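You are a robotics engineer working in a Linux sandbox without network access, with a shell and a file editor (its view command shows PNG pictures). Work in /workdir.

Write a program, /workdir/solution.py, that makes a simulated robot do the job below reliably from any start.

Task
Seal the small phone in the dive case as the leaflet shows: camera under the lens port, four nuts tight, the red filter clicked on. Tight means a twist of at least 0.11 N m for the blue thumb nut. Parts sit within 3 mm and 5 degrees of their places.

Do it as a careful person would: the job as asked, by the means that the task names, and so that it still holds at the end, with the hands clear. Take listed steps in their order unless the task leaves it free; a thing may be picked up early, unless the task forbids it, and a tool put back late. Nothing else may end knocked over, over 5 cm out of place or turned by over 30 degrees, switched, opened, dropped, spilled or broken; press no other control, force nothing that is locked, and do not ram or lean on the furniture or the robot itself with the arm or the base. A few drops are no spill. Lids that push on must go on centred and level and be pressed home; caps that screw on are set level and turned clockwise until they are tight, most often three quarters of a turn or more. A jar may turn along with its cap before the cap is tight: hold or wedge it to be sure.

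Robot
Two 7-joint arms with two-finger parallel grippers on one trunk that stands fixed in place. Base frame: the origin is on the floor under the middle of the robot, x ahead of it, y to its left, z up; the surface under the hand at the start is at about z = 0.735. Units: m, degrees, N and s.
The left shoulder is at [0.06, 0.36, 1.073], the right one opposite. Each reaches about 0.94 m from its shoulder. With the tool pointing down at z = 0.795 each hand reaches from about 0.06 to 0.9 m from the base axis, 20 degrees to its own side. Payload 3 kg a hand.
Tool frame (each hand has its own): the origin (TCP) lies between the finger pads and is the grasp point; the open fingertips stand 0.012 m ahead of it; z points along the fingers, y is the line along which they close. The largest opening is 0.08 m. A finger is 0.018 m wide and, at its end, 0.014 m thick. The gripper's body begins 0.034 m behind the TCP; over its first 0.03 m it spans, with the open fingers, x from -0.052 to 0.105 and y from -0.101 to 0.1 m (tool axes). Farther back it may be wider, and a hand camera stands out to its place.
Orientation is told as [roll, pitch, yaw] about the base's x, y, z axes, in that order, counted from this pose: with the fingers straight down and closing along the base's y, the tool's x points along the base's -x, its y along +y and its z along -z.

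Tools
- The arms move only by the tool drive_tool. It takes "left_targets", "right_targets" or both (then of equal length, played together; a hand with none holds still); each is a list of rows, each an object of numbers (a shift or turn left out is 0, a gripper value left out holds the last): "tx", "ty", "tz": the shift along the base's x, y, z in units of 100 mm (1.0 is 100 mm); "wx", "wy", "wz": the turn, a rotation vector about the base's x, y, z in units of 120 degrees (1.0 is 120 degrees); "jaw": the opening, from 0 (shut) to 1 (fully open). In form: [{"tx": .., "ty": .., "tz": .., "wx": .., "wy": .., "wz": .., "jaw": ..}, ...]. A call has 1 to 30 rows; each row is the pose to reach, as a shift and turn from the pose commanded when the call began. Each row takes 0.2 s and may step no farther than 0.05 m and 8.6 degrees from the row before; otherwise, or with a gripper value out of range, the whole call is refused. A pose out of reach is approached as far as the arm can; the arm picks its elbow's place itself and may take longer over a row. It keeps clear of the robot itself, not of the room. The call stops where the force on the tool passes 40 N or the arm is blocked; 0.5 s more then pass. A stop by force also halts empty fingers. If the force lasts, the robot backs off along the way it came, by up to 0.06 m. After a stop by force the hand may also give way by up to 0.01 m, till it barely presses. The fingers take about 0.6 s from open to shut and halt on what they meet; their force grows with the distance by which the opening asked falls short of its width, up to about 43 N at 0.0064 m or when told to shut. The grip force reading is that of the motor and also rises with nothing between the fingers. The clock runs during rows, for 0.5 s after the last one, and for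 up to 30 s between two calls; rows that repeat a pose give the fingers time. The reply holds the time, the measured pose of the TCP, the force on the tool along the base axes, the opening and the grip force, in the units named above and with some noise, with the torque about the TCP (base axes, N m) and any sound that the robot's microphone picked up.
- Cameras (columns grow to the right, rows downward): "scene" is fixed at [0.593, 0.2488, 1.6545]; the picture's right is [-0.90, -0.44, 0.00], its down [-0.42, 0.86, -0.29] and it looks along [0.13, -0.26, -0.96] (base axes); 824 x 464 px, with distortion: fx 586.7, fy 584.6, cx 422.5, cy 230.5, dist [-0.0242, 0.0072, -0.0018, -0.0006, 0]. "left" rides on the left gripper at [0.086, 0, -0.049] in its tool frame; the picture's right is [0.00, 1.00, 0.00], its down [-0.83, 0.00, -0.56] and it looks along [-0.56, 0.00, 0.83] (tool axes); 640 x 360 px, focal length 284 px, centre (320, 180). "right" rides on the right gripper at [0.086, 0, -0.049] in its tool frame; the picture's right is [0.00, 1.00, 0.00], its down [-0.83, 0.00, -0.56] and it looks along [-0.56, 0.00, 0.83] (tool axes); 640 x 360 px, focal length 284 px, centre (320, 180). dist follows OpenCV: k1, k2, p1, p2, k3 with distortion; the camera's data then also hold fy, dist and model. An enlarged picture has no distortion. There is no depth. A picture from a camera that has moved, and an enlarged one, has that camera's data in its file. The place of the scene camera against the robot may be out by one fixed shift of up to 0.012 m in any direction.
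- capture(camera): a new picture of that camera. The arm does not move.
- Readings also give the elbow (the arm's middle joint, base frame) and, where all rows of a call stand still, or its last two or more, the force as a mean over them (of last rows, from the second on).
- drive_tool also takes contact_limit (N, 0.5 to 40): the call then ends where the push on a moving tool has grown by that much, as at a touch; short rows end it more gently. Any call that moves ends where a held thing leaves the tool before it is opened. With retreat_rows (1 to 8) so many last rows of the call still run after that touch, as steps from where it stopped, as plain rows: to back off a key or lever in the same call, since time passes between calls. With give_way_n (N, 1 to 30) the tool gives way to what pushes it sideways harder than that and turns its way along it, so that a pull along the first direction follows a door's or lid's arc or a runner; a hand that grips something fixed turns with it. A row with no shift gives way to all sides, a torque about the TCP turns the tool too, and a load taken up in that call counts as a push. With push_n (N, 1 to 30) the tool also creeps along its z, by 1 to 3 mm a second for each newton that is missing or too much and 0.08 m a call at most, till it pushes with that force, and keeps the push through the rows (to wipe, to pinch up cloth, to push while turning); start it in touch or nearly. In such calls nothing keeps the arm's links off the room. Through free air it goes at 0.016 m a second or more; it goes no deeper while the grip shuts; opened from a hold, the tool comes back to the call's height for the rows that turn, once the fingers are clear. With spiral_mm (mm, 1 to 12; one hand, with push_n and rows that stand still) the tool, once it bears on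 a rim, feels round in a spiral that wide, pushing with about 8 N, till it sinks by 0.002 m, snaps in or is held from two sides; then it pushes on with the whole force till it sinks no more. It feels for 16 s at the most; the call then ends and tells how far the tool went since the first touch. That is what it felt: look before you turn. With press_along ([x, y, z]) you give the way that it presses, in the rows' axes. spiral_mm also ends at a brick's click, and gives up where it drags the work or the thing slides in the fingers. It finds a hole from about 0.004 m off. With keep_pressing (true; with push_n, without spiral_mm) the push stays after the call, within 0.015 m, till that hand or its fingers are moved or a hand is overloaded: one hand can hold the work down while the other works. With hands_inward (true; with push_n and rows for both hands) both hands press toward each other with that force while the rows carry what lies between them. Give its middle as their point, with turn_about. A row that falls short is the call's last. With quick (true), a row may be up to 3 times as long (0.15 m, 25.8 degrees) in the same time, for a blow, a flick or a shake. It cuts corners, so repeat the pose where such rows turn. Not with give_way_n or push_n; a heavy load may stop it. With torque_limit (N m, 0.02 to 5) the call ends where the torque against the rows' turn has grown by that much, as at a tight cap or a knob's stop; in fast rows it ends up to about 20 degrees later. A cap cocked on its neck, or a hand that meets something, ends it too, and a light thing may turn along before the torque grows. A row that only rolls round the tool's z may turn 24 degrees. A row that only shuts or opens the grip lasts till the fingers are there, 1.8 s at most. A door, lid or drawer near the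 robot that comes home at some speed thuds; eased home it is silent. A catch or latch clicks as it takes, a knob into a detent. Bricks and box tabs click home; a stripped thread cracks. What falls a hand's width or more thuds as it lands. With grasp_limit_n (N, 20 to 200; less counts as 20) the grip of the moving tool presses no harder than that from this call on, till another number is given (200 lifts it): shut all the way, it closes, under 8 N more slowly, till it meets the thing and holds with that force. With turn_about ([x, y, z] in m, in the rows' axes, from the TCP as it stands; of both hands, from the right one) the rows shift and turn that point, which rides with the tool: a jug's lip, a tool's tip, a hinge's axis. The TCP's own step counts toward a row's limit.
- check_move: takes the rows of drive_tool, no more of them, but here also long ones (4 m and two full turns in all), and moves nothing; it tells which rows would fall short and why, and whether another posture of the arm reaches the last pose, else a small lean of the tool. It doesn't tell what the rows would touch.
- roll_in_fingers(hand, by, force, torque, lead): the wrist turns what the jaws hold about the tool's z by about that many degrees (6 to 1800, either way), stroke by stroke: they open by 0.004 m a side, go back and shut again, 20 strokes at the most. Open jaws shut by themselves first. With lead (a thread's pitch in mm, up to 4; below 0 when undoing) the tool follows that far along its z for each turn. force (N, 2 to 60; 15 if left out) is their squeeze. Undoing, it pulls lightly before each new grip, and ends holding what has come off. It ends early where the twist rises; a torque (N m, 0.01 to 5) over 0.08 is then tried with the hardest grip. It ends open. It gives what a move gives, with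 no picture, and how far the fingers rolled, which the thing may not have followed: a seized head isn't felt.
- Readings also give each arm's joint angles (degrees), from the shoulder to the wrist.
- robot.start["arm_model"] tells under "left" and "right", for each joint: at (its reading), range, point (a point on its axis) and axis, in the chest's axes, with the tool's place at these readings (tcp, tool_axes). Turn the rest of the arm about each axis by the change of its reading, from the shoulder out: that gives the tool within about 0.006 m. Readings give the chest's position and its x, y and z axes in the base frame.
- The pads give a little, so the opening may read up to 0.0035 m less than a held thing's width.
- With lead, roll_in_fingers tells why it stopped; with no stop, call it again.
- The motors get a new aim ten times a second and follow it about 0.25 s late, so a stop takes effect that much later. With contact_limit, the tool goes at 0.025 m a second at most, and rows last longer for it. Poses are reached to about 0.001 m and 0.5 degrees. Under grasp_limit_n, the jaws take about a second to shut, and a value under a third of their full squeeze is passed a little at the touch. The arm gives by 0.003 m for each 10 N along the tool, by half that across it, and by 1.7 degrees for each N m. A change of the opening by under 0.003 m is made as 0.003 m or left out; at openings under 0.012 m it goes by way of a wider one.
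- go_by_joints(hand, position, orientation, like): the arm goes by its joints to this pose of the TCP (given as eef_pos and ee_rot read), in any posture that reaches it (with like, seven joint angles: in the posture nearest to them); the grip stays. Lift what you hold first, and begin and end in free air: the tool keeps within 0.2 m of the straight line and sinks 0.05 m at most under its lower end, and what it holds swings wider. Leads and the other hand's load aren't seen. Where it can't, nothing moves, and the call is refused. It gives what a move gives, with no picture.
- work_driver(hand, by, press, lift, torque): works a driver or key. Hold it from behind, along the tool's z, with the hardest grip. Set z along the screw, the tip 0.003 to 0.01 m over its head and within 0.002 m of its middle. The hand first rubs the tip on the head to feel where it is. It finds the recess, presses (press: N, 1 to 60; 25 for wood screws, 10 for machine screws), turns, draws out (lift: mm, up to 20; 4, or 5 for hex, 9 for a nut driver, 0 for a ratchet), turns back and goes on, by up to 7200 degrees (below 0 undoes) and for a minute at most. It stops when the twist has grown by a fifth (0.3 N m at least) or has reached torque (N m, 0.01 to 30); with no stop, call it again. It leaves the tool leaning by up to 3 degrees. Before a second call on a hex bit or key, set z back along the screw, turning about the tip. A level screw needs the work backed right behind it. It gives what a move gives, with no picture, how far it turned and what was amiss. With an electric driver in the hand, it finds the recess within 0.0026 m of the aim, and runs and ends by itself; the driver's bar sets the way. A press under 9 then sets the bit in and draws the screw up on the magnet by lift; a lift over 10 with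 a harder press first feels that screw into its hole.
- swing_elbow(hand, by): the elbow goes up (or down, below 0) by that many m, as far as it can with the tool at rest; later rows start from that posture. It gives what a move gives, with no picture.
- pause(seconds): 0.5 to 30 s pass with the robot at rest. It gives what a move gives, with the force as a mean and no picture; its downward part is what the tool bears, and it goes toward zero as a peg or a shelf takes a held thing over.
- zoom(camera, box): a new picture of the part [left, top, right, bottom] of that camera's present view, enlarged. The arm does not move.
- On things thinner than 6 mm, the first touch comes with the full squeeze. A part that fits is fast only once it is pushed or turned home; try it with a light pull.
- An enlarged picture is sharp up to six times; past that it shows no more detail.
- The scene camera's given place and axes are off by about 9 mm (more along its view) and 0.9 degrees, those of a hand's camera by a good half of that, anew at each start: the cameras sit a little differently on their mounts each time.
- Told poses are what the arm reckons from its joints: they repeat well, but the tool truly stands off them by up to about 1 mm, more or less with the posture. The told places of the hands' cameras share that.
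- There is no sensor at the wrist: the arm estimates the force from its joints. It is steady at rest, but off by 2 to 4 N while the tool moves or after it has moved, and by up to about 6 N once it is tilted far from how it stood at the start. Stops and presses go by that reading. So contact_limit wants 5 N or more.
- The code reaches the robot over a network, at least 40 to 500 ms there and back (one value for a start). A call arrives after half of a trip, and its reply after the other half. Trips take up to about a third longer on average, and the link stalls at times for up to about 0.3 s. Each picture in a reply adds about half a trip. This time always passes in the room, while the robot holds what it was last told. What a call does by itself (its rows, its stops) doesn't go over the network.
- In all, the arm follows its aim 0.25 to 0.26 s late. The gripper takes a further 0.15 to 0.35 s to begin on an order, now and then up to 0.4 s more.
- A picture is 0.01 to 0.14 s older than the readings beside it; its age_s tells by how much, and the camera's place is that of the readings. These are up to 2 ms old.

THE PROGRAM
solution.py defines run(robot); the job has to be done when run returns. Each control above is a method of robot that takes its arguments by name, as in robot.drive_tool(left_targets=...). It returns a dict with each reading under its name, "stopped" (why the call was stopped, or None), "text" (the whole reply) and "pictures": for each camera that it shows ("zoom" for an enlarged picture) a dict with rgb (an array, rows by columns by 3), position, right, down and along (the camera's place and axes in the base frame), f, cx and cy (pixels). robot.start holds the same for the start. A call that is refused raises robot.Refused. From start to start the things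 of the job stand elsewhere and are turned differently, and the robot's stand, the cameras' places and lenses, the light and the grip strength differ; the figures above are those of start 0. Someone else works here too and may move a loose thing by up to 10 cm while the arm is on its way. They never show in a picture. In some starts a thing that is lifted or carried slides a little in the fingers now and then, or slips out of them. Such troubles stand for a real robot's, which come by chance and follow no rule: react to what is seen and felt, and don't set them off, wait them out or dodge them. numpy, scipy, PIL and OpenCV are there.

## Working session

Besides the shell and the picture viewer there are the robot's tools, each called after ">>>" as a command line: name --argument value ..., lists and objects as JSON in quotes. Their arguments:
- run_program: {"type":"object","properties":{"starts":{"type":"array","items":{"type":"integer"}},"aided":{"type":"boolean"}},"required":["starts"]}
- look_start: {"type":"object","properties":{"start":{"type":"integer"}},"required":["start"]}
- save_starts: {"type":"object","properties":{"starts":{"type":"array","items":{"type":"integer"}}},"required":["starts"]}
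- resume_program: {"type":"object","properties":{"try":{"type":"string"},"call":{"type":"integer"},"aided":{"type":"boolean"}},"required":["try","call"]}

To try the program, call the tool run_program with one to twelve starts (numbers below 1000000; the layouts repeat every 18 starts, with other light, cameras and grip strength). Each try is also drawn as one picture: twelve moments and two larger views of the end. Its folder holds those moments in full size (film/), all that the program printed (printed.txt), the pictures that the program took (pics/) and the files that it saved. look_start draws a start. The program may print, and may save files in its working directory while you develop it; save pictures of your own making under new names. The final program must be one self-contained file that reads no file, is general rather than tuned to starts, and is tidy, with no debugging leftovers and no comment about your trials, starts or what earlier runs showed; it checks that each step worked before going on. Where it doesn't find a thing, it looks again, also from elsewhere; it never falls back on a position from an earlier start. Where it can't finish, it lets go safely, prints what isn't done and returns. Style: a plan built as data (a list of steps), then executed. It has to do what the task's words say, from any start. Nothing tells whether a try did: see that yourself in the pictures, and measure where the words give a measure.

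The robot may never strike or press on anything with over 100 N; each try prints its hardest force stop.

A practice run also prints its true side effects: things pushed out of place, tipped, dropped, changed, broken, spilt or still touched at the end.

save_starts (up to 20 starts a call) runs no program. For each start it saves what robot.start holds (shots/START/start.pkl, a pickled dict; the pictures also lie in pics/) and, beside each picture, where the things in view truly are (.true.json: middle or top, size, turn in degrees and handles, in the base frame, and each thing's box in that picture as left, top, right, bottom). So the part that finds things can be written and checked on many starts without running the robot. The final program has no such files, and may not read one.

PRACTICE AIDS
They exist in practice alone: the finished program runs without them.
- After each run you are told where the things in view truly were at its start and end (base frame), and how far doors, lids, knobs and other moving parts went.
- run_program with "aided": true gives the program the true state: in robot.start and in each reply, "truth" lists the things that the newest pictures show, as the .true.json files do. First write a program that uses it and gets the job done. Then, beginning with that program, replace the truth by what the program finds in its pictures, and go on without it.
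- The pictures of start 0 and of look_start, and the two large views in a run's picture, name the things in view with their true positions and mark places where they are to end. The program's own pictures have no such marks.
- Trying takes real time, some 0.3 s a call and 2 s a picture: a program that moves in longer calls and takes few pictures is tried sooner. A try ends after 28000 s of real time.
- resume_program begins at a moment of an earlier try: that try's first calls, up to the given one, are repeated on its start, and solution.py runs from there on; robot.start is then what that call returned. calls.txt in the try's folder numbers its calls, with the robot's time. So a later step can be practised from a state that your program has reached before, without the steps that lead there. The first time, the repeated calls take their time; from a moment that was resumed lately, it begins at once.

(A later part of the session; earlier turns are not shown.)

```bash
cd /workdir; cat src/f_job.py
```

```text
# --------------------------------------------------------------------------------------- job

ATTEMPTS = 5
LOOKOUTS = [((0.52, 0.28, 1.10), 10), ((0.55, 0.05, 1.10), 10), ((0.40, 0.15, 1.08), 25)]
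# A view is the wrist's twist, the hand's pitch, and the camera's distance as a share of the usual one.
TWO_VIEWS = [(-45, -10, 1.05), (45, 0, 1.0)]
SIX_VIEWS = [(90, 10, 1.0), (45, -20, 0.85), (0, 15, 0.8), (0, -15, 1.1), (-45, 20, 0.9), (-90, 0, 1.0)]
SIGHT = turn([0, -29 * DEG, 0]) @ UP
PITCHES = np.arange(-90, 90.1, 7.5)
ANYWHERE = spread((20, 20, 20), (15, 15, 15))
LEVEL = spread((4, 4, 1), (0.15, 0.15, 2))
AS_IT_LAY = spread((3, 3, 0.03), (0.05, 0.05, 2))
IN_THE_FINGERS = spread((1.5, 0.5, 1.5), (0.3, 3, 0.5))
MOUNT = spread((5, 5, 5), (0.6, 0.6, 0.6))
Grasp = namedtuple("Grasp", "cost arm pose way width opening final")
Option = namedtuple("Option", "cost pose")


class Job:
    """The steps of the job and the skills that they are made of."""

    def __init__(self, robot):
        link = Link(robot)
        self.arms = [Arm(link, "left"), Arm(link, "right")]
        self.bench = Bench()
        self.attempt, self.random, self.case_brought = 0, np.random.default_rng(0), False

    def vary(self, scale):
        """A change to make a repeated attempt differ from the first."""
        return self.random.uniform(-1, 1, np.shape(scale)) * scale * min(self.attempt, 1)

    # Moving

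    def nearer_arm(self, thing):
        return min(self.arms, key=lambda arm: dist(arm.shoulder, thing.pose[:3, 3]))

    def cross(self, arm, goal, gap=None):
        """Rises clear of the things on the table, passes over them and comes down at a pose."""
        way = [shifted(T, UP * self.bench.rise(arm.extent(T))) if self.bench.board is not None else T
               for T in [arm.aim, *arm.path(arm.aim, goal, 0.12, 33)]]
        if dist(way[0], arm.aim) > MM:
            arm.move(way[0], step=12 * MM)
        arm.move(*way[1:], gap=gap)
        if dist(way[-1], goal) > 0.1 * MM:
            arm.move(goal, step=12 * MM)

    def make_way(self, arm):
        for other in self.arms:
            if other is not arm and dist(other.aim, other.home) > 0.02:
                self.cross(other, other.home)

    def travel(self, arm, goal, gap=None):
        self.make_way(arm)
        self.cross(arm, goal, gap)

    # Looking

    def survey(self):
        shots = []
        for arm, ((x, y, z), pitch) in product(self.arms, LOOKOUTS):
            where = np.array([x, y * arm.sign, z]) + self.vary([0.05, 0.05, 0.04])
            self.travel(arm, tool(where, self.vary(20)) @ pitched(pitch), 15 * MM)
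            shots.append(arm.look())
        self.bench.note(shots)

    def viewpoint(self, arm, thing, twist, pitch, share):
        """A tool pose from which the camera sees a thing, leaning toward the shoulder as far as it must."""
        target = thing.body.mean(0)
        distance = share * (0.14 + 0.36 * np.ptp(thing.kind.body[:, 0]))
        yaw = arm.easy_yaw(thing.pose) + twist * arm.sign + self.vary(20)
        axis = unit(np.cross(UP, arm.shoulder - target))
        options = []
        for lean, back in product(range(0, 61, 6), (1, 1.25, 1.6, 2)):
            T = tool(target, yaw, axis * lean * DEG) @ pitched(pitch + self.vary(4))
            T = T @ pose(-CAMERA[:3, 3] - back * distance * SIGHT)
            options.append(Option(2 * arm.strain(T) + lean / 20 + 4 * (back - 1), T))
        for option in islice(cheapest(options, lambda o: self.bench.rise(arm.extent(o.pose)) / (5 * MM)), 6):
            if arm.can_reach(option.pose):
                return option.pose
        return None

    def pictures(self, arm, views, *things):
        """For each thing its pictures from several views, which are aimed at the first."""
        self.make_way(arm)
        shots = []
        for view in views:
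            goal = self.viewpoint(arm, things[0], *view)
            if goal is not None:
                self.cross(arm, goal)
                shots.append([arm.look(thing.body, 20 * MM) for thing in things])
        if len(shots) < 2:
            raise Setback(f"the {arm.side} camera cannot get to see the {things[0].kind.name}")
        return list(zip(*shots))

    def accept(self, thing, fit):
        if fit.quality < 0.55:
            self.bench.misses.append(thing.pose)
            raise Setback(f"the {thing.kind.name} is not seen where it should be")
        thing.pose = fit.pose

    def locate(self, thing, arm):
        shots, = self.pictures(arm, TWO_VIEWS, thing)
        self.accept(thing, find_part(shots, thing.kind, thing.pose, ANYWHERE))
        thing.pose = levelled(thing.pose, 2 if thing.kind.edges else 5)

    def glance(self, thing, arm, spreads):
        """Corrects a thing's pose by a picture from where the hand stands."""
        shot = arm.look(thing.body, 8 * MM)
        for shape in arm.load.kind.opaque if arm.load and arm.load is not thing else []:
            shot.hide(place(arm.load.pose, shape))
        self.accept(thing, fit_part([shot], thing.kind, thing.pose, spreads, 5 * MM))

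    def measure(self, thing, arm):
        """A part's pose in the housing's frame."""
        case = self.bench.case
        if thing.seated is not None:
            thing.pose = case.pose @ thing.seated
        close, wide = self.pictures(arm, TWO_VIEWS, thing, case)
        self.accept(case, fit_edges(wide, CASE_RIM, case.pose, LEVEL, 8 * MM))
        self.accept(thing, find_part(close, thing.kind, thing.pose, ANYWHERE))
        case.pose = levelled(case.pose, 2)
        return inverse(case.pose) @ thing.pose

    def calibrate(self):
        """Finds how each camera sits on its mount, and the table's height, from views round the housing."""
        case = self.bench.case
        for arm in sorted(self.arms, key=lambda arm: -arm.sign * case.pose[1, 3]):
            shots, = self.pictures(arm, SIX_VIEWS, case)
            fit = find_part(shots, case.kind, case.pose, np.r_[ANYWHERE, MOUNT])
            self.accept(case, fit)
            case.pose, arm.mount = levelled(case.pose, 2), fit.mount
            surface = self.bench.support(case.pose[None, :3, 3])
            if surface and tilt_of(case.pose) < 0.1:
                self.bench.table += 0.6 * (case.pose[2, 3] - surface)

    # Handling

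    def grasps(self, thing, seat):
        """The ways to grasp a thing. Those that cannot take it straight to its seat cost more."""
        kind = thing.kind
        for arm, grip, pitch in product(self.arms, kind.grips, PITCHES):
            T = thing.pose @ grip.frame @ pitched(pitch)
            if T[2, 2] > -0.6:
                continue
            onward = arm.strain(self.seat_pose(seat) @ grip.frame) if seat and kind.edges else 0.0
            final = grip.final and pitch == 0 and onward < np.inf
            cost = (grip.cost + 0.5 * (arm is not self.nearer_arm(thing)) + tilt_of(T) / 60 + self.vary(0.7)
                    + (onward if final else 5 + abs(pitch) / 90 + abs(pitch - np.clip(pitch, -22.5, 45)) / 15))
            down = UP if final else unit(T[2, :3] * [-1, 0, -1])
            for rank, bite in enumerate(kind.bites):
                G = T @ pose(-down * (TIP * down[2] + 9 * MM * abs(down[0]) - bite * MM))
                strain = arm.strain(G)
                for play, risk in ((12, 0.0), (7, 1.0), (3.5, 2.5)):
                    yield Grasp(cost + strain + 0.9 * rank + risk, arm, G, G[:3, :3] @ down,
                                grip.width, grip.width + play * MM, final)

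    def pick_up(self, thing, seat=None):
        """Finds a thing exactly, grasps it and lifts it; gives the grasp."""
        self.locate(thing, self.nearer_arm(thing))
        if any(apart(thing.pose, other.pose) < 9 * MM and other.kind is thing.kind
               for other in self.bench.assembled.values()):
            self.bench.misses.append(thing.pose)
            raise Setback(f"that {thing.kind.name} is already in place")
        options = cheapest(list(self.grasps(thing, seat)), lambda g: self.bench.hazard(g.pose, g.opening))
        for grasp in islice(options, 40):
            arm, above = grasp.arm, shifted(grasp.pose, -grasp.way * 35 * MM)
            self.make_way(arm)
            if arm.can_reach(above, grasp.pose):
                break
        else:
            raise Setback(f"no hand can grasp the {thing.kind.name}")
        held = inverse(grasp.pose) @ thing.pose
        self.cross(arm, above, grasp.opening)
        self.glance(thing, arm, AS_IT_LAY)
        goal = thing.pose @ inverse(held) if thing.kind.edges else shifted(grasp.pose, thing.pose[:3, 3] - place(grasp.pose, held[:3, 3]))
        arm.settle(shifted(goal, -grasp.way * 16 * MM))
        if arm.feel(grasp.way * 16 * MM, 8) > 2 * MM:
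            raise Setback(f"the fingers met something on the way to the {thing.kind.name}")
        held[:3, 3] += place(inverse(arm.tcp), goal[:3, 3]) * [1, 0, 1]
        arm.jaws(0)
        if arm.gap < 5 * MM or grasp.final and not -4.5 * MM < arm.gap - grasp.width < 2 * MM:
            arm.jaws(grasp.opening)
            raise Setback(f"the fingers did not close squarely on the {thing.kind.name}")
        arm.load, arm.held = thing, pose(held[:3, 3], TOOL_DOWN) if grasp.final and not thing.kind.edges else held
        arm.move(shifted(arm.aim, -grasp.way * 20 * MM), step=6 * MM)
        return grasp

    def places(self, arm):
        """The tool poses at which the load would stand on a surface, as upright as the hand allows."""
        thing, bench = arm.load, self.bench
        lowest = {pitch: arm.extent(tool() @ pitched(pitch))[:, 2] for pitch in PITCHES}
        pitch = min((pitch for pitch, z in lowest.items() if z[:len(HAND)].min() > z[len(HAND):].min() + 3 * MM),
                    key=lambda pitch: tilt_of(tool() @ pitched(pitch) @ arm.held) + abs(pitch) / 20)
        for spot, yaw in product(bench.spots(), range(0, 360, 30)):
            T = tool(spot, yaw) @ pitched(pitch)
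            T = shifted(T, (spot - place(T, arm.held[:3, 3])) * [1, 1, 0])
            surface = bench.support(place(T @ arm.held, thing.kind.body * (1 if thing.kind.edges else 2)))
            if surface:
                T[2, 3] = surface - lowest[pitch].min()
                handy = dist(spot[:2], (0.42, 0) if thing is bench.case else (0.55, 0.1 * arm.sign)) / 0.1
                crosswise = 4 * abs((T @ arm.held)[1, 0]) if thing.kind.edges else 0
                yield Option(arm.strain(T) + handy + crosswise + self.vary(0.3), T)

    def put_down(self, arm):
        thing = arm.load
        opening = min(arm.gap + 12 * MM, WIDEST)

        def crowding(option):
            room = self.bench.room(thing, option.pose @ arm.held)
            return np.inf if room < 10 * MM else (6 * np.exp(-room / (20 * MM))
                                                  + self.bench.hazard(shifted(option.pose, UP * 2 * MM), opening, thing))

        self.make_way(arm)
        goal = next((option.pose for option in islice(cheapest(list(self.places(arm)), crowding), 40)
                     if arm.can_reach(shifted(option.pose, UP * CRUISE), option.pose)), None)
        if goal is None:
            raise Setback(f"there is no place to put the {thing.kind.name} down")
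        self.cross(arm, shifted(goal, UP * 20 * MM))
        arm.feel(-UP * 24 * MM, 7)
        self.release(arm, opening)
        thing.pose = level((goal @ arm.held)[:3, 3], yaw_of(thing.pose))

    def release(self, arm, opening):
        arm.load = None
        arm.jaws(opening)
        arm.move(shifted(arm.aim, UP * 25 * MM), step=6 * MM)

    def let_go(self):
        """Puts down what the hands hold and draws them back."""
        for arm in sorted(self.arms, key=lambda arm: arm.load is not None):
            try:
                if arm.load:
                    self.put_down(arm)
            except Setback:
                if arm.load:
                    arm.feel(-UP * (arm.extent(arm.aim)[:, 2].min() - self.bench.table + 4 * MM), 7)
                    self.release(arm, min(arm.gap + 6 * MM, WIDEST))
            self.cross(arm, arm.home)

    def recover(self):
        self.let_go()
        self.survey()
        if self.case_brought:
            self.bring_case()

    # Assembling

    def bring_case(self):
        """Sees to it that the housing stands level where both hands reach its studs."""
        case = self.bench.case
        self.locate(case, self.nearer_arm(case))
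        studs = place(case.pose, [seat.place for seat in NUT_SEATS] * np.array(MM))
        if tilt_of(case.pose) > 0.1 or any(arm.stretch(tool(stud)) > 0.65 for arm, stud in product(self.arms, studs)):
            self.put_down(self.pick_up(case).arm)
            self.locate(case, self.nearer_arm(case))
        self.case_brought = True

    def seat_pose(self, seat):
        """Where a part belongs. The filter belongs on the lid's port, wherever the lid sits."""
        offset = self.bench.assembled["lid"].seated[:3, 3] * [1, 1, 0] if seat is FILTER_SEAT else 0
        return self.bench.case.pose @ pose(np.array(seat.place) * MM + offset)

    def fetch(self, seat):
        """Gets a seat's part into a final grip, laying it down better first if need be; gives the arm."""
        thing = self.bench.choose(seat.kind)
        for _ in range(4):
            grasp = self.pick_up(thing, seat)
            if grasp.final:
                return grasp.arm
            self.put_down(grasp.arm)
        raise Setback(f"the {seat.kind.name} does not come to lie where it can be taken well")

    def insert(self, seat):
        """Puts a part in its seat and checks that it sits there."""
        bench, arm = self.bench, self.fetch(seat)
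        thing = arm.load

        def goal(yaw, height=0.0):
            return self.seat_pose(seat) @ level(UP * height * MM, yaw) @ inverse(arm.held)

        yaw = min([0] if seat.kind.edges else range(0, 360, 15),
                  key=lambda yaw: arm.strain(goal(yaw)) + bench.hazard(goal(yaw), seat.opening * MM, thing)
                  + dist(place(goal(yaw), CAMERA[:3, 3]), bench.case.pose[:3, 3]) / -0.1)
        self.travel(arm, goal(yaw, seat.hover))
        self.glance(thing, arm, IN_THE_FINGERS)
        arm.held = inverse(arm.tcp) @ thing.pose
        self.glance(bench.case, arm, LEVEL)
        if tilt_of(goal(yaw)) > 8:
            raise Setback(f"the {thing.kind.name} has turned in the fingers")
        arm.settle(goal(yaw, seat.depth + 4))
        arm.feel(-UP * (seat.depth + 6) * MM, 7)
        for search in ({}, {"spiral_mm": 3}):
            if (arm.tcp - goal(yaw))[2, 3] > 2 * MM:
                arm.press(8, **search)
        if (arm.tcp - goal(yaw))[2, 3] > 0.7 * seat.depth * MM:
            raise Setback(f"the {thing.kind.name} does not go in")
        self.release(arm, seat.opening * MM)
        thing.pose = self.seat_pose(seat)
        seated = self.measure(thing, arm)
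        if not self.sits(seated, seat):
            raise Setback(f"the {thing.kind.name} does not sit in its place")
        bench.loose.remove(thing)
        thing.seated, bench.assembled[seat.name] = seated, thing
        bench.case.kind = CASE._replace(edges=CASE_RIM)

    def sits(self, seated, seat):
        x, y, z = seated[:3, 3] / MM - seat.place
        return (np.hypot(x, y) < 2.5 and z < 1.5
                and (tilt_of(seated) < 2 and abs(yaw_of(seated)) < 3 if seat.kind.edges else tilt_of(seated) < 8))

    def nut_grip(self, seat, yaw):
        """The tool pose at which the fingers straddle a nut on its stud."""
        x, y, _ = np.array(seat.place) * MM
        z = max(self.bench.assembled[seat.name].seated[2, 3], NUT_DOWN * MM) + TIP - NUT.bites[0] * MM
        return tool(place(self.bench.case.pose, [x, y, z]), yaw)

    def aim_at_nut(self, arm, seat, yaw):
        """Goes above a nut on its stud; gives the exact pose to grip it."""
        self.travel(arm, shifted(self.nut_grip(seat, yaw), UP * seat.hover * MM), seat.opening * MM)
        self.glance(self.bench.case, arm, LEVEL)
        return self.nut_grip(seat, yaw)

    def straddle(self, arm, goal):
        arm.settle(shifted(goal, UP * 14 * MM))
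        if arm.feel(-UP * 14 * MM, 8) > 2 * MM:
            raise Setback("the fingers met something on the way to a nut")

    def screw_down(self, seat):
        """Spins a nut down its stud, with a grip too light to turn the housing along."""
        nut = self.bench.assembled[seat.name]
        arm = self.nearer_arm(nut)
        for _ in range(7):
            self.straddle(arm, self.aim_at_nut(arm, seat, arm.easy_yaw(nut.pose) + 70))
            rolled, met = arm.roll(760, 10, 0.08, THREAD)
            nut.seated = shifted(nut.seated, -UP * rolled / 360 * THREAD * MM)
            if met or nut.seated[2, 3] < NUT_DOWN * MM:
                nut.seated = self.measure(nut, arm)
                if nut.seated[2, 3] < (NUT_DOWN + 0.6) * MM:
                    return
        raise Setback("the nut does not go down")

    def tighten(self, *seats):
        """Tightens two opposite nuts, one with each hand; meanwhile the other hand's fingers cage the other nut."""
        seats = sorted(seats, key=lambda seat: -self.seat_pose(seat)[1, 3])
        dx, dy = (self.seat_pose(seats[0]) - self.seat_pose(seats[1]))[:2, 3]
        yaws = np.arctan2(dy, dx) / DEG + np.array([180, 0])
        goals = [self.aim_at_nut(*entry) for entry in zip(self.arms, seats, yaws)]
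        entries = [shifted(goal, [0, 0.15 * arm.sign, 0.07]) for arm, goal in zip(self.arms, goals)]
        self.straddle(self.arms[1], goals[1])
        self.cross(self.arms[0], entries[0])
        self.cross(self.arms[0], shifted(goals[0], UP * 25 * MM))
        self.straddle(self.arms[0], goals[0])
        for (arm, goal), other in zip(zip(self.arms, goals), self.arms[::-1]):
            other.jaws(21 * MM)
            self.twist(arm, goal)
            arm.move(goal, gap=28 * MM)
        for arm, goal, entry in zip(self.arms, goals, entries):
            arm.move(shifted(goal, UP * 25 * MM), step=8 * MM, gap=28 * MM)
            arm.move(entry)

    def twist(self, arm, goal):
        """Turns a nut until it has stood the proof torque three times running, with firm strokes between."""
        start, proofs = goal @ level(yaw=-22), 0
        for _ in range(14):
            arm.settle(start)
            proofs = proofs + 1 if arm.roll(45, 60, 0.14, THREAD)[1] else 0
            if proofs == 3:
                return
            if proofs:
                arm.settle(start)
                arm.roll(45, 60, 0.24, THREAD)
        raise Setback("the nut does not get tight")

    def click(self, seat):
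        """Presses on the filter with the closed fingertips until it clicks."""
        thing = self.bench.assembled[seat.name]
        arm = self.nearer_arm(thing)
        top = thing.seated[:3, 3] + UP * (thing.kind.body[:, 2].max() + TIP)
        self.travel(arm, tool(place(self.bench.case.pose, top + UP * seat.hover * MM), arm.easy_yaw(thing.pose)), 0)
        self.glance(self.bench.case, arm, LEVEL)
        arm.settle(tool(place(self.bench.case.pose, top + UP * 6 * MM), arm.easy_yaw(thing.pose)))
        arm.feel(-UP * 10 * MM, 7)
        clicked = any(arm.press(force) for force in (15, 20, 25, 30))
        arm.move(shifted(arm.aim, UP * 25 * MM), step=6 * MM)
        thing.seated = self.measure(thing, arm)
        if not self.sits(thing.seated, seat) or not clicked and thing.seated[2, 3] > (FILTER_DOWN + 0.6) * MM:
            raise Setback("the filter does not click on")


Step = namedtuple("Step", "task action arguments")
PLAN = [
    Step("find the housing", Job.survey, ()),
    Step("calibrate the cameras", Job.calibrate, ()),
    Step("find the parts", Job.survey, ()),
    Step("bring the housing within reach of both hands", Job.bring_case, ()),
    Step("calibrate the cameras at the place of work", Job.calibrate, ()),
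    Step("lay the phone in, camera at the port's end", Job.insert, [PHONE_SEAT]),
    Step("put the lid on, port over the camera", Job.insert, [LID_SEAT]),
    *[step for seat in NUT_SEATS for step in (Step(f"set {seat.name} on its stud", Job.insert, [seat]),
                                              Step(f"screw {seat.name} down", Job.screw_down, [seat]))],
    Step("tighten nuts 1 and 2", Job.tighten, NUT_SEATS[:2]),
    Step("tighten nuts 3 and 4", Job.tighten, NUT_SEATS[2:]),
    Step("set the filter on the port", Job.insert, [FILTER_SEAT]),
    Step("click the filter on", Job.click, [FILTER_SEAT]),
    Step("draw the hands back", Job.let_go, ()),
]


def carry_out(job, step):
    """Does a step, looking over the table anew after each setback; tells whether it worked."""
    for job.attempt in range(ATTEMPTS):
        try:
            if job.attempt:
                job.recover()
            step.action(job, *step.arguments)
            return True
        except Setback as setback:
            print(f"Setback at '{step.task}': {setback}")
    return False


def run(robot):
    job = Job(robot)
    for k, step in enumerate(PLAN):
        if not carry_out(job, step):
            try:
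                job.let_go()
            except Setback as setback:
                print(f"The hands are not clear: {setback}")
            print("Not done: " + "; ".join(step.task for step in PLAN[k:]))
            return
    print("Done: the phone is sealed in, four nuts are tight and the filter is clicked on.")
```

```bash
cd /workdir; cat w/build.py w/log.py w/off3.py w/tile.py w/mont.py; cat w/t3.py
```

```text
"""build.py [final] [stop=K] [resume=RUN:K] [extra=file]"""
import sys,glob,base64,re
s=''.join(open(f).read() for f in sorted(glob.glob('/workdir/src/*.py')))
o=dict(a.split('=') if '=' in a else (a,1) for a in sys.argv[1:])
if 'final' not in o:
    s+=open('/workdir/w/log.py').read()
    if 'stop' in o: s+=f"STOP={o['stop']}\n"
    if 'resume' in o:
        r,k=o['resume'].split(':'); d=glob.glob(f'/workdir/runs/{r}_*')[0]
        s+=f"RESUME=({k},{base64.b64encode(open(f'{d}/state{k}.pkl','rb').read())!r})\n"
        print(d,[l for l in open(d+'/printed.txt') if f'== {k} ' in l])
    if 'extra' in o: s+=open(o['extra']).read()
open('/workdir/solution.py','w').write(s)
compile(s,'solution.py','exec')


# ---- dev logging
import pickle, time, functools, base64, traceback
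np.set_printoptions(suppress=True, linewidth=200)
_L={}
def show(T): return f'{(T[:3,3]*1e3).round(1)} yaw {yaw_of(T):.1f} tilt {tilt_of(T):.1f}'
def P(*a): print(f"[{_L['link'].readings.get('time_s',0):7.1f} c{_L['n']} p{_L['pic']}]",*a,flush=True)
def hook(cls,name):
    def deco(f):
        old=getattr(cls,name)
        setattr(cls,name,lambda *a,**k:f(old,*a,**k)); return f
    return deco
@hook(Link,'call')
def _(old,self,control,**k):
    _L['link']=self; _L['n']+=1
    r=old(self,control,**k)
    if r.get('pictures'): _L['pic']+=len(r['pictures'])
    if 'truth' in r: _L['truth']=r['truth']
    if control=='check_move':
        if 'fall short' in r['text']: P('   check:',r['text'][:200])
    else:
        ex=[l[:130] for l in r['text'].split('\n') if l.startswith(('stopped','heard','fingers rolled','strokes','since','spiral','felt')) and 'as much as was asked' not in l or 'out of reach' in l or 'spiral_mm' in k and not l.startswith(('left_','right_','time_s','chest'))]
        if ex: P('  ',control,ex)
    return r
@hook(Arm,'feel')
def _(old,self,shift,force):
    s=old(self,shift,force); P(f'   feel {self.side} {np.linalg.norm(shift)*1e3:.1f} short {s*1e3:.1f} F',self.reading('ft_force'),'gap',self.gap); return s
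@hook(Arm,'press')
def _(old,self,force,**k):
    a=self.tcp; s=old(self,force,**k); P(f'   press {force} {k} moved',((self.tcp-a)[:3,3]*1e3).round(1),s); return s
@hook(Job,'accept')
def _(old,self,thing,fit):
    P(f'  fit {thing.kind.name} q {fit.quality:.2f}',show(fit.pose),'| d',((fit.pose-thing.pose)[:3,3]*1e3).round(1), (np.r_[fit.mount[:3]*1e3,fit.mount[3:]/DEG].round(2) if _L.get('cal') and fit.mount is not None else ''))
    return old(self,thing,fit)
@hook(Job,'measure')
def _(old,self,thing,arm):
    s=old(self,thing,arm); P('  measured',thing.kind.name,show(s)); return s
@hook(Job,'pick_up')
def _(old,self,thing,seat=None):
    g=old(self,thing,seat); a=g.arm
    P(f'  grasp {thing.kind.name} {a.side} cost {g.cost:.1f} final {g.final} lean {tilt_of(g.pose):.0f} yaw {a.attitude(g.pose)[1]:.0f} stretch {a.stretch(g.pose):.3f} open {g.opening*1e3:.0f} gap {a.gap*1e3:.1f} grip',a.reading('grip_force'),'held',(a.held[:3,3]*1e3).round(1),f'{tilt_of(a.held):.0f}'); return g
@hook(Job,'put_down')
def _(old,self,arm):
    t=arm.load; old(self,arm); P('  put',t.kind.name,show(t.pose),f'lean {tilt_of(arm.aim):.0f}')
@hook(Bench,'note')
def _(old,self,shots):
    try: old(self,shots)
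    finally:
        if self.case: P('  board',show(self.board),'|','; '.join(f'{t.kind.name} {(t.pose[:2,3]*1e3).round()}' for t in self.things))
_fb=find_board
def find_board(shots,z):
    f=_fb(shots,z); P(f'  board q {f.quality:.2f}'); return f
def _state(job):
    b=job.bench; t=lambda t:(t.kind.name,t.pose,t.seated)
    return dict(mount=[a.mount for a in job.arms],table=b.table,board=b.board,case=t(b.case) if b.case else None,loose=[t(x) for x in b.loose],assembled={k:t(x) for k,x in b.assembled.items()},brought=job.case_brought,shoulder=[a.shoulder for a in job.arms])
def _restore(job,s):
    K={k.name:k for k in (CASE,PHONE,LID,NUT,FILTER)}; b=job.bench
    def t(e):
        x=Thing(K[e[0]],e[1]); x.seated=e[2]; return x
    for a,m in zip(job.arms,s['mount']): a.mount=m
    b.table,b.board,b.case,b.loose,b.assembled,job.case_brought=s['table'],s['board'],t(s['case']),[t(e) for e in s['loose']],{k:t(e) for k,e in s['assembled'].items()},s['brought']
    if b.assembled: b.case.kind=CASE._replace(edges=CASE_RIM)
_co=carry_out
def carry_out(job,step):
    k=[s.task for s in PLAN].index(step.task); _L.setdefault('link',job.arms[0].link)
    if RESUME:
        if k<RESUME[0]: return True
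        if k==RESUME[0]: _restore(job,pickle.loads(base64.b64decode(RESUME[1])))
    if k>=STOP: return True
    _L['cal']='calibrate' in step.task
    P(f'== {k} {step.task}  (real {time.time()-_L["t0"]:.0f} s, table {job.bench.table*1e3:.1f})')
    pickle.dump(_state(job),open(f'state{k}.pkl','wb'))
    return _co(job,step)
_run=run
def run(robot):
    _L.update(n=0,pic=0,t0=time.time())
    robot.start.setdefault("arm_model",{s:{"point":[[0.06,0.36*k,0]]} for s,k in (("left",1),("right",-1))})
    _run(robot); P(f'end real {time.time()-_L["t0"]:.0f} s')
RESUME=None; STOP=99
import glob,json,pickle,sys
exec(''.join(open(f).read() for f in sorted(glob.glob('/workdir/src/*.py'))))
np.set_printoptions(suppress=True,linewidth=200)
def show(T): return f'{(T[:3,3]*1e3).round(2)} yaw {yaw_of(T):.1f} tilt {tilt_of(T):.1f}'
class FA: pass
def load(p,mount,gap=.028):
    p=glob.glob(p+'_*.json')[0][:-5]
    j=json.load(open(p+'.json')); a=FA(); a.mount=np.array(mount); a.gap=gap
    j['rgb']=cv2.imread(p+'.png')[:,:,::-1]
    axes=np.stack([j[k] for k in ("right","down","along")],1)
    a.tcp=pose(j['position'],axes)@inverse(CAMERA)
    return Shot(j,a)
def draw(name,shot,T,edges,up=1,colour=(255,0,255),im=None):
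    if im is None:
        im=np.ascontiguousarray(shot.rgb[:,:,::-1].astype(np.uint8)); im[shot.blind>0]//=2
        im=cv2.resize(im,None,fx=up,fy=up,interpolation=cv2.INTER_CUBIC)
    for e in edges:
        P,_=outline(shot,T,e.corners,shot.eye)
        for q in np.clip((shot.project(place(T,P))+.5)*up-.5,-1000,3000): cv2.circle(im,tuple(np.round(q*8).astype(int).tolist()),8,colour,-1,cv2.LINE_AA,3)
    if name: cv2.imwrite('/workdir/w/'+name+'.png',im)
    return im
import cv2,numpy as np,sys
n=int(sys.argv[1]); w=int(sys.argv[2]); fs=sys.argv[3:]
a=[cv2.imread(f) for f in fs]
h=max(int(x.shape[0]*w/x.shape[1]) for x in a)
b=[]
for x,f in zip(a,fs):
    y=cv2.resize(x,(w,int(x.shape[0]*w/x.shape[1])),interpolation=cv2.INTER_AREA); z=np.zeros((h,w,3),np.uint8); z[:y.shape[0]]=y
    cv2.putText(z,f.split('/')[-1][:-4],(4,14),0,0.45,(255,0,255),1); b.append(z)
while len(b)%n: b.append(np.zeros_like(b[0]))
cv2.imwrite('/workdir/w/v.png',np.vstack([np.hstack(b[i:i+n]) for i in range(0,len(b),n)]))
import pickle, numpy as np, cv2, json
ims=[]
for s in range(18):
    d=pickle.load(open(f'shots/{s}/start.pkl','rb'))
    im=d['pictures']['scene']['rgb'][:,:,::-1].copy()
    cv2.putText(im,str(s),(10,30),0,1,(0,0,255),2)
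    ims.append(im)
    th={}
    for c in ('scene','left','right'):
        for t in json.load(open(f'shots/{s}/pics/000_{c}.true.json'))['things']:
            th[(t['name'],tuple(t['centre']))]=t
    print('---',s,d['left_eef_pos'],d['right_eef_pos'],d['pictures']['scene']['position'])
    for k,t in sorted(th.items()):
        print('   ',t['name'],t['centre'],t['size'],t['yaw'],t['tilt'],t['foot_top_z'])
for k in range(3):
    cv2.imwrite(f'w/m{k}.png',np.vstack([np.hstack(ims[k*6+2*i:k*6+2*i+2]) for i in range(3)]))
exec(open('/workdir/w/off3.py').read())
d='/workdir/runs/021_start7/'; st=pickle.load(open(d+'state12.pkl','rb')); ML,MR=st['mount']
T=level([.3634,-.0643,.7341],-4.1)
s=load(d+'pics/416',MR); f=fit_edges([s],CASE_RIM,T,LEVEL,5*MM); print(show(f.pose),f.quality)
ims=[]
for ns,m,p in (((242,245),ML,(511.2,31.9,746.3)),((310,313),ML,(531.9,72,746.6)),((265,270),ML,(442.2,-20,766.3)),((301,305),MR,(442.8,-25.6,760.9)),((333,337),ML,(291.7,-94.4,766.4)),((367,371),MR,(288.8,-96.8,761.1)),((439,443),MR,(291.6,-27.3,761)),((477,481),MR,(291.2,-27.9,761.5))):
    S=[load(d+f'pics/{n}',m) for n in ns]
    f=find_part(S,NUT,pose(np.array(p)*MM+[.003,-.002,.002]),ANYWHERE); print(ns,show(f.pose),round(f.quality,2))
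    ims+=[draw(None,s,f.pose,NUT.edges,2)[160:560,440:840] for s in S]
for n,m,p in ((257,ML,(444.4,-19.4,810.8)),(325,ML,(291.6,-93.7,811)),(390,ML,(293.2,-21,810.6)),(249,ML,(511.2,31.9,746.3))):
    s=load(d+f'pics/{n}',m,.0165 if n!=249 else .03); T=pose(np.array(p)*MM,(s.told@inverse(CAMERA))[:3,:3]@TOOL_DOWN)
    f=fit_edges([s],NUT.edges,T,IN_THE_FINGERS if n!=249 else AS_IT_LAY,5*MM); print(n,show(f.pose),round(f.quality,2),place(inverse(s.told@inverse(CAMERA)),f.pose[:3,3])*1e3); ims.append(cv2.resize(draw(None,s,f.pose,NUT.edges,2)[:,280:1000],(400,400)))
cv2.imwrite('/workdir/w/v.png',np.vstack([np.hstack(ims[i:i+4]) for i in range(0,20,4)]))
```

```bash
cd /workdir; cut -c1-210 runs/021_start7/printed.txt | head -220; ls runs/021_start7 | head -40
```

```text
[    0.0 c0 p0] == 0 find the housing  (real 0 s, table 735.0)
[   16.3 c14 p6]   board q 0.86
[   16.3 c14 p6]   board [638.3 -10.5 735. ] yaw -2.4 tilt 0.0 | housing [655. -11.]; phone [677. 141.]; lid [ 690. -196.]; nut [509.  31.]; nut [530.  71.]; nut [522. 232.]; nut [778.  10.]; filter [521. 163.]
[   16.3 c14 p6] == 1 calibrate the cameras  (real 6 s, table 735.0)
[   34.1 c32 p12]   fit housing q 0.96 [657.8 -10.2 739.8] yaw -2.9 tilt 0.1 | d [ 3.   1.1 -1.2] [ 1.21  0.89 -1.28 -0.07 -0.49  0.38]
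[   58.5 c52 p18]   fit housing q 0.94 [656.6 -10.5 741.1] yaw -2.1 tilt 0.2 | d [-1.2 -0.3  1.3] [ 1.93  1.54  4.78 -0.18  0.17 -0.25]
[   58.5 c52 p18] == 2 find the parts  (real 24 s, table 734.8)
[   77.6 c66 p24]   board q 0.86
[   77.6 c66 p24]   board [641.8  -8.9 734.8] yaw -2.5 tilt 0.0 | housing [657. -11.]; phone [681. 142.]; lid [ 693. -195.]; nut [513.  32.]; nut [533.  72.]; nut [526. 233.]; nut [781.  10.]; filter [524. 164.
[   77.6 c66 p24] == 3 bring the housing within reach of both hands  (real 31 s, table 734.8)
[   87.2 c73 p26]   fit housing q 0.93 [657.8 -10.2 740. ] yaw -2.9 tilt 0.5 | d [ 1.2  0.3 -1.1] 
[   94.1 c79 p28]   fit housing q 0.90 [657.8 -10.  739.7] yaw -2.9 tilt 0.3 | d [-0.   0.1 -0.3] 
[   96.9 c82 p29]   fit housing q 0.92 [657.9 -10.5 739.6] yaw -2.9 tilt 0.0 | d [ 0.1 -0.4 -0. ] 
[  100.7 c85 p29]    feel right 16.0 short 0.0 F [ 0.  -0.2  0.7] gap 0.0332
[  103.7 c87 p29]   grasp housing right cost 5.0 final False lean 0 yaw 87 stretch 0.555 open 33 gap 20.6 grip 26.0 held [  0.3 -72.5  23. ] 0
[  111.2 c92 p29]    drive_tool ['stopped in row 1 (right hand): the force on the tool passed its limit at 40 N (the readings are from after the stop); the commande']
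[  111.2 c92 p29]    feel right 24.0 short 3.8 F [-0.4 -0.1 -1.7] gap 0.0206
[  114.4 c94 p29]   put housing [369.5 -57.1 734.8] yaw -0.1 tilt 0.0 lean 0
[  121.3 c101 p31]   fit housing q 0.78 [370.  -57.6 733.4] yaw -0.2 tilt 0.4 | d [ 0.6 -0.6 -1.3] 
[  121.3 c101 p31] == 4 calibrate the cameras at the place of work  (real 49 s, table 734.8)
[  139.1 c119 p37]   fit housing q 0.91 [370.1 -57.5 734. ] yaw -0.2 tilt 0.2 | d [0.1 0.1 0.6] [ 1.88  1.54 -1.62  0.01 -0.65  0.23]
[  163.2 c139 p43]   fit housing q 0.97 [369.  -57.9 734.9] yaw 0.5 tilt 0.4 | d [-1.1 -0.4  0.9] [ 1.24  2.25  5.03  0.11  0.33 -0.11]
[  163.2 c139 p43] == 5 lay the phone in, camera at the port's end  (real 65 s, table 734.7)
[  170.4 c145 p45]   fit phone q 1.00 [680.2 141.2 740.4] yaw -178.4 tilt 0.2 | d [-1.  -0.4 -0.3] 
[  173.2 c149 p46]   fit phone q 1.00 [680.9 141.1 740.4] yaw -178.1 tilt 0.1 | d [ 0.7 -0.1  0. ] 
[  175.9 c151 p46]    feel left 16.0 short 0.0 F [-0.8 -1.2  1.5] gap 0.0676
[  179.4 c153 p46]   grasp phone left cost 0.0 final True lean 0 yaw 2 stretch 0.581 open 68 gap 55.6 grip 25.8 held [ 0.6  0.  13.8] 0
[  188.1 c158 p47]   fit phone q 1.00 [368.7 -57.4 774.9] yaw 0.7 tilt 0.6 | d [-0.5  0.6  0.6] 
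[  188.1 c159 p48]   fit housing q 1.00 [369.  -57.5 735.2] yaw 0.5 tilt 0.1 | d [0.  0.4 0.3] 
[  191.4 c161 p48]    feel left 18.0 short 2.0 F [-0.4 -0.5  2. ] gap 0.0556
[  201.7 c172 p52]   fit housing q 0.63 [368.9 -58.3 734.7] yaw 0.5 tilt 0.2 | d [-0.1 -0.8 -0.5] 
[  201.7 c172 p52]   fit phone q 1.00 [369.4 -58.2 738.6] yaw 0.6 tilt 0.2 | d [ 0.4 -0.6 -0.6] 
[  201.7 c172 p52]   measured phone [0.5 0.2 3.9] yaw 0.2 tilt 0.2
[  201.7 c172 p52] == 6 put the lid on, port over the camera  (real 82 s, table 734.7)
[  212.8 c179 p54]   fit lid q 1.00 [ 687.1 -205.5  740.8] yaw -123.5 tilt 0.6 | d [ -5.6 -10.7   0. ] 
[  215.1 c182 p55]   fit lid q 1.00 [ 687.2 -205.2  740.8] yaw -123.6 tilt 0.0 | d [ 0.1  0.3 -0. ] 
[  218.8 c185 p55]    feel right 16.0 short 0.0 F [-0.3  1.2  0.1] gap 0.0275
[  221.8 c187 p55]   grasp lid right cost 0.2 final True lean 0 yaw 56 stretch 0.570 open 28 gap 15.5 grip 26.4 held [ 2.7  0.  19.5] 0
[  228.1 c191 p56]   fit lid q 1.00 [370.1 -58.3 775.2] yaw -0.5 tilt 1.2 | d [ 1.7  0.2 -3.8] 
[  228.1 c192 p57]   fit housing q 0.93 [370.1 -58.2 734.4] yaw -0.3 tilt 0.1 | d [ 1.2  0.1 -0.3] 
[  232.2 c195 p57]    feel right 20.0 short 1.9 F [ 0.5 -1.8  1.6] gap 0.0155
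[  241.5 c205 p61]   fit housing q 0.91 [370.1 -57.6 734. ] yaw -0.5 tilt 0.1 | d [ 0.1  0.6 -0.4] 
[  241.5 c205 p61]   fit lid q 0.96 [369.6 -56.8 750.6] yaw -0.7 tilt 0.4 | d [-0.5  1.5  0.1] 
[  241.5 c205 p61]   measured lid [-0.5  0.9 16.5] yaw -0.3 tilt 0.4
[  241.5 c205 p61] == 7 set nut 1 on its stud  (real 98 s, table 734.7)
[  253.7 c213 p63]   fit nut q 0.90 [511.2  31.9 746.3] yaw -3.2 tilt 1.5 | d [-1.3 -0.4  0.1] 
[  258.4 c217 p64]   fit nut q 0.90 [510.9  31.9 746.3] yaw -2.6 tilt 0.0 | d [-0.3  0.   0. ] 
[  261.2 c219 p64]    feel left 16.0 short 0.0 F [-0.6 -0.4  2.4] gap 0.03
[  264.2 c221 p64]   grasp nut left cost 0.0 final True lean 0 yaw -123 stretch 0.483 open 30 gap 16.2 grip 26.4 held [-0.6  0.   8.4] 0
[  267.0 c224 p65]   fit nut q 0.89 [444.4 -19.4 810.8] yaw -150.3 tilt 0.5 | d [0.8 0.9 1. ] 
[  267.0 c225 p66]   fit housing q 0.91 [369.1 -58.5 734.9] yaw 0.2 tilt 0.1 | d [-1.1 -0.8  0.9] 
[  270.4 c227 p66]    feel left 11.0 short 2.7 F [-0.6 -1.6  1.1] gap 0.0162
[  278.9 c237 p70]   fit housing q 0.77 [369.3 -58.5 734.5] yaw 0.0 tilt 0.2 | d [ 0.2 -0.1 -0.4] 
[  278.9 c237 p70]   fit nut q 0.66 [442.2 -20.  766.3] yaw 8.3 tilt 5.1 | d [0.4 0.1 0.8] 
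[  278.9 c237 p70]   measured nut [73.  38.5 31.8] yaw 8.3 tilt 5.1
[  278.9 c237 p70] == 8 screw nut 1 down  (real 116 s, table 734.7)
[  288.3 c241 p71]   fit housing q 0.83 [369.7 -57.2 734. ] yaw -0.5 tilt 0.2 | d [ 0.4  1.3 -0.5] 
[  291.2 c243 p71]    feel right 14.0 short 0.0 F [-1.7 -0.2 -0.1] gap 0.0275
[  332.3 c244 p71]    roll_in_fingers ['fingers rolled: 760.0', 'strokes: 5']
[  340.5 c248 p72]   fit housing q 0.84 [369.  -57.6 734. ] yaw -1.6 tilt 0.3 | d [-0.7 -0.5 -0. ] 
[  344.5 c251 p72]    feel right 14.0 short 0.0 F [ 0.1  0.2 -0.7] gap 0.0273
[  385.2 c252 p72]    roll_in_fingers ['fingers rolled: 760.0', 'strokes: 5']
[  393.4 c256 p73]   fit housing q 0.85 [368.4 -58.8 734.3] yaw -2.7 tilt 0.3 | d [-0.6 -1.1  0.3] 
[  397.3 c259 p73]    feel right 14.0 short 0.0 F [ 0.5 -1.2 -1.2] gap 0.0262
[  442.2 c260 p73]    roll_in_fingers ['fingers rolled: 624.0', 'strokes: 6', 'stopped: the twist at the wrist rose to the torque asked for']
[  449.6 c269 p77]   fit housing q 0.92 [367.5 -59.5 734.6] yaw -3.4 tilt 0.2 | d [-0.8 -0.8  0.3] 
[  449.6 c269 p77]   fit nut q 0.56 [442.8 -25.6 760.9] yaw -10.4 tilt 11.0 | d [-0.3 -1.6 -0.5] 
[  449.6 c269 p77]   measured nut [73.1 38.4 26.3] yaw -7.0 tilt 11.0
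[  449.6 c269 p77] == 9 set nut 2 on its stud  (real 189 s, table 734.7)
[  461.0 c276 p79]   fit nut q 0.87 [531.9  72.  746.6] yaw -2.0 tilt 2.6 | d [-1.3 -0.3  0.4] 
[  466.0 c280 p80]   fit nut q 0.94 [531.8  72.3 746.6] yaw -1.6 tilt 0.0 | d [-0.1  0.2  0. ] 
[  468.8 c282 p80]    feel left 16.0 short 0.0 F [-0.5 -0.6  0.6] gap 0.0313
[  471.7 c284 p80]   grasp nut left cost 0.0 final True lean 0 yaw -107 stretch 0.478 open 30 gap 16.8 grip 25.9 held [-0.2  0.   8.8] 0
[  475.6 c287 p81]   fit nut q 0.90 [291.6 -93.7 811. ] yaw -33.8 tilt 1.0 | d [-0.5 -0.3  0.8] 
[  475.6 c288 p82]   fit housing q 0.87 [367.  -59.9 734.9] yaw -2.7 tilt 0.1 | d [-0.5 -0.4  0.3] 
[  479.0 c290 p82]    feel left 11.0 short 2.6 F [-0.6  0.2  3.2] gap 0.0168
[  490.0 c300 p86]   fit housing q 0.87 [366.6 -59.7 735.1] yaw -2.8 tilt 0.4 | d [-0.4  0.2  0.2] 
[  490.0 c300 p86]   fit nut q 0.65 [291.7 -94.4 766.4] yaw -3.5 tilt 5.5 | d [-0.6  0.2  1. ] 
[  490.0 c300 p86]   measured nut [-73.1 -38.3  31.3] yaw -0.7 tilt 5.5
[  490.0 c300 p86] == 10 screw nut 2 down  (real 205 s, table 734.7)
[  499.8 c304 p87]   fit housing q 0.82 [367.8 -60.2 734.2] yaw -3.7 tilt 0.6 | d [ 1.2 -0.5 -1. ] 
[  503.0 c306 p87]    feel right 14.0 short 0.0 F [-0.7 -0.5 -0.4] gap 0.0262
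[  543.3 c307 p87]    roll_in_fingers ['fingers rolled: 760.0', 'strokes: 5']
[  551.5 c311 p88]   fit housing q 0.84 [366.3 -60.8 733.8] yaw -4.0 tilt 0.9 | d [-1.5 -0.6 -0.3] 
[  554.4 c313 p88]    feel right 14.0 short 0.0 F [-0.9 -0.2  0.5] gap 0.0283
[  595.0 c314 p88]    roll_in_fingers ['fingers rolled: 760.0', 'strokes: 5']
[  603.5 c318 p89]   fit housing q 0.84 [364.5 -63.3 734. ] yaw -3.9 tilt 0.8 | d [-1.7 -2.5  0.1] 
[  606.4 c320 p89]    feel right 14.0 short 0.0 F [ 1.2 -0.4 -0.9] gap 0.0283
[  660.0 c321 p89]    roll_in_fingers ['fingers rolled: 624.0', 'strokes: 7', 'stopped: the twist at the wrist rose to the torque asked for']
[  668.1 c330 p93]   fit housing q 0.85 [364.4 -64.1 734.4] yaw -4.1 tilt 0.1 | d [-0.1 -0.7  0.4] 
[  668.1 c330 p93]   fit nut q 0.78 [288.8 -96.8 761.1] yaw -1.9 tilt 3.1 | d [-0.   0.1  1.5] 
[  668.1 c330 p93]   measured nut [-73.1 -38.1  26.7] yaw 2.2 tilt 3.1
[  668.1 c330 p93] == 11 set nut 3 on its stud  (real 302 s, table 734.7)
[  679.5 c337 p95]   fit nut q 0.92 [525.1 232.4 746.8] yaw -1.7 tilt 0.6 | d [-0.8 -0.6  0.5] 
[  684.2 c341 p96]   fit nut q 0.95 [525.  232.6 746.8] yaw -1.6 tilt 0.0 | d [-0.1  0.3  0. ] 
[  687.0 c343 p96]    feel left 16.0 short 0.0 F [-1.4  0.2  2.2] gap 0.0307
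[  690.0 c345 p96]   grasp nut left cost 0.0 final True lean 0 yaw -107 stretch 0.410 open 30 gap 17.0 grip 26.0 held [-0.3  0.   8.7] 0
[  694.0 c348 p97]   fit nut q 0.88 [293.2 -21.  810.6] yaw -34.1 tilt 0.6 | d [-0.3 -0.3  0.6] 
[  694.0 c349 p98]   fit housing q 0.83 [364.  -64.1 734.3] yaw -3.5 tilt 0.3 | d [-0.4 -0.1 -0. ] 
[  697.5 c351 p98]    feel left 11.0 short 3.1 F [0.2 1.2 2.7] gap 0.0168
[  708.3 c361 p102]   fit housing q 0.71 [363.1 -63.5 735.2] yaw -3.6 tilt 0.1 | d [-0.9  0.7  0.9] 
[  708.3 c361 p102]   fit nut q 0.72 [292.6 -21.1 766.6] yaw 2.3 tilt 2.7 | d [-1.   0.8  1.4] 
[  708.3 c361 p102]   measured nut [-73.1  37.8  31.4] yaw 5.9 tilt 2.7
[  708.3 c361 p102] == 12 screw nut 3 down  (real 323 s, table 734.7)
[  718.4 c365 p103]   fit housing q 0.90 [363.4 -64.3 734.1] yaw -4.1 tilt 0.2 | d [ 0.3 -0.8 -1.1] 
[  721.6 c367 p103]    feel right 14.0 short 0.0 F [-0.7  0.4  0.7] gap 0.0283
[  762.5 c368 p103]    roll_in_fingers ['fingers rolled: 760.0', 'strokes: 5']
[  770.7 c372 p104]   fit housing q 0.63 [361.8 -65.8 731.4] yaw -3.5 tilt 0.2 | d [-1.7 -1.5 -2.8] 
[  773.8 c374 p104]    feel right 14.0 short 0.0 F [-0.8  0.2 -0.3] gap 0.0273
[  814.5 c375 p104]    roll_in_fingers ['fingers rolled: 760.0', 'strokes: 5']
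[  822.7 c379 p105]   fit housing q 0.64 [362.1 -67.2 731.4] yaw -2.8 tilt 0.2 | d [ 0.3 -1.5  0. ] 
[  825.8 c381 p105]    drive_tool ['stopped in row 1 (right hand): the force on the tool passed its limit at 40 N (the readings are from after the stop); the commande']
[  825.8 c381 p105]    feel right 14.0 short 0.9 F [ 0.2 -0.2  0.1] gap 0.0265
[  890.5 c382 p105]    roll_in_fingers ['fingers rolled: 476.0', 'strokes: 10']
[  897.1 c386 p106]   fit housing q 0.64 [361.5 -69.4 731.4] yaw -2.5 tilt 0.2 | d [-0.5 -2.2 -0. ] 
[  900.5 c388 p106]    feel right 14.0 short 1.6 F [ 0.5 -0.5 -0.2] gap 0.0262
[  924.7 c389 p106]    roll_in_fingers ['fingers rolled: 120.0', 'strokes: 4', 'stopped: the twist at the wrist rose to the torque asked for']
[  931.1 c398 p110]   fit housing q 0.86 [362.8 -68.8 734.2] yaw -2.5 tilt 0.2 | d [1.3 0.5 2.8] 
[  931.1 c398 p110]   fit nut q 0.54 [291.6 -27.3 761. ] yaw 10.0 tilt 9.8 | d [1.5 1.1 3. ] 
Setback at 'screw nut 3 down': the nut is not seen where it should be
[  950.8 c413 p116]   board q 0.76
[  950.8 c413 p116]   board [640.3  -9.4 734.6] yaw -2.4 tilt 0.0 | housing [363. -69.]; phone [363. -69.]; lid [362. -68.]; nut [438. -34.]; nut [ 288. -104.]; nut [291. -28.]; nut [779.  11.]; filter [523. 16
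[  960.4 c420 p118]   fit housing q 0.82 [363.1 -68.8 734.1] yaw -2.6 tilt 0.5 | d [ 0.2  0.  -0.1] 
[  964.6 c422 p119]   fit housing q 0.90 [362.5 -69.6 734. ] yaw -2.7 tilt 0.2 | d [-0.6 -0.8 -0.1] 
[  968.6 c425 p119]    feel right 14.0 short 0.0 F [-0.9 -0.8  0.3] gap 0.0283
[  980.3 c426 p119]    roll_in_fingers ['fingers rolled: 2.0', 'strokes: 2', 'stopped: the twist at the wrist rose to the torque asked for']
[  986.4 c435 p123]   fit housing q 0.83 [362.7 -69.2 734.2] yaw -2.5 tilt 0.2 | d [0.2 0.4 0.2] 
[  986.4 c435 p123]   fit nut q 0.46 [291.2 -27.9 761.5] yaw 5.0 tilt 29.7 | d [0.  0.4 1. ] 
Setback at 'screw nut 3 down': the nut is not seen where it should be
[ 1005.6 c450 p129]   board q 0.70
[ 1005.6 c450 p129]   board [640.4 -11.4 734.6] yaw -2.4 tilt 0.0 | housing [348. -27.]; phone [348. -26.]; lid [347. -26.]; nut [396.  40.]; nut [299. -93.]; nut [265. -25.]; nut [438. -38.]; nut [780.   9.]; 
[ 1016.0 c457 p131]   fit housing q 0.05 [349.1 -26.  751.1] yaw 18.3 tilt 10.3 | d [ 1.6  0.7 10.4] 
Setback at 'screw nut 3 down': the housing is not seen where it should be
[ 1035.8 c472 p137]   board q 0.80
[ 1035.8 c472 p137]   board [640.8 -10.6 734.6] yaw -2.5 tilt 0.0 | housing [348. -27.]; phone [348. -26.]; lid [347. -26.]; nut [396.  40.]; nut [299. -93.]; nut [265. -25.]; nut [437. -40.]; nut [780.  11.]; 
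[ 1047.1 c479 p139]   fit housing q 0.03 [346.8 -23.7 740.4] yaw 25.4 tilt 7.2 | d [-0.8  3.  -0.3] 
Setback at 'screw nut 3 down': the housing is not seen where it should be
[ 1066.8 c494 p145]   board q 0.84
[ 1066.8 c494 p145]   board [640.7  -9.4 734.6] yaw -2.5 tilt 0.0 | housing [348. -27.]; phone [348. -26.]; lid [347. -26.]; nut [396.  40.]; nut [299. -93.]; nut [265. -25.]; nut [439. -38.]; nut [779.  10.]; 
[ 1077.3 c501 p147]   fit housing q 0.05 [347.8 -21.6 740.1] yaw 22.0 tilt 5.2 | d [ 0.3  5.1 -0.6] 
Setback at 'screw nut 3 down': the housing is not seen where it should be
Not done: screw nut 3 down; set nut 4 on its stud; screw nut 4 down; tighten nuts 1 and 2; tighten nuts 3 and 4; set the filter on the port; click the filter on; draw the hands back
[ 1081.8 c503 p147] end real 552 s
calls.txt
film
film.png
pics
printed.txt
solution.py
state0.pkl
state1.pkl
state10.pkl
state11.pkl
state12.pkl
state2.pkl
state3.pkl
state4.pkl
state5.pkl
state6.pkl
state7.pkl
state8.pkl
state9.pkl
```

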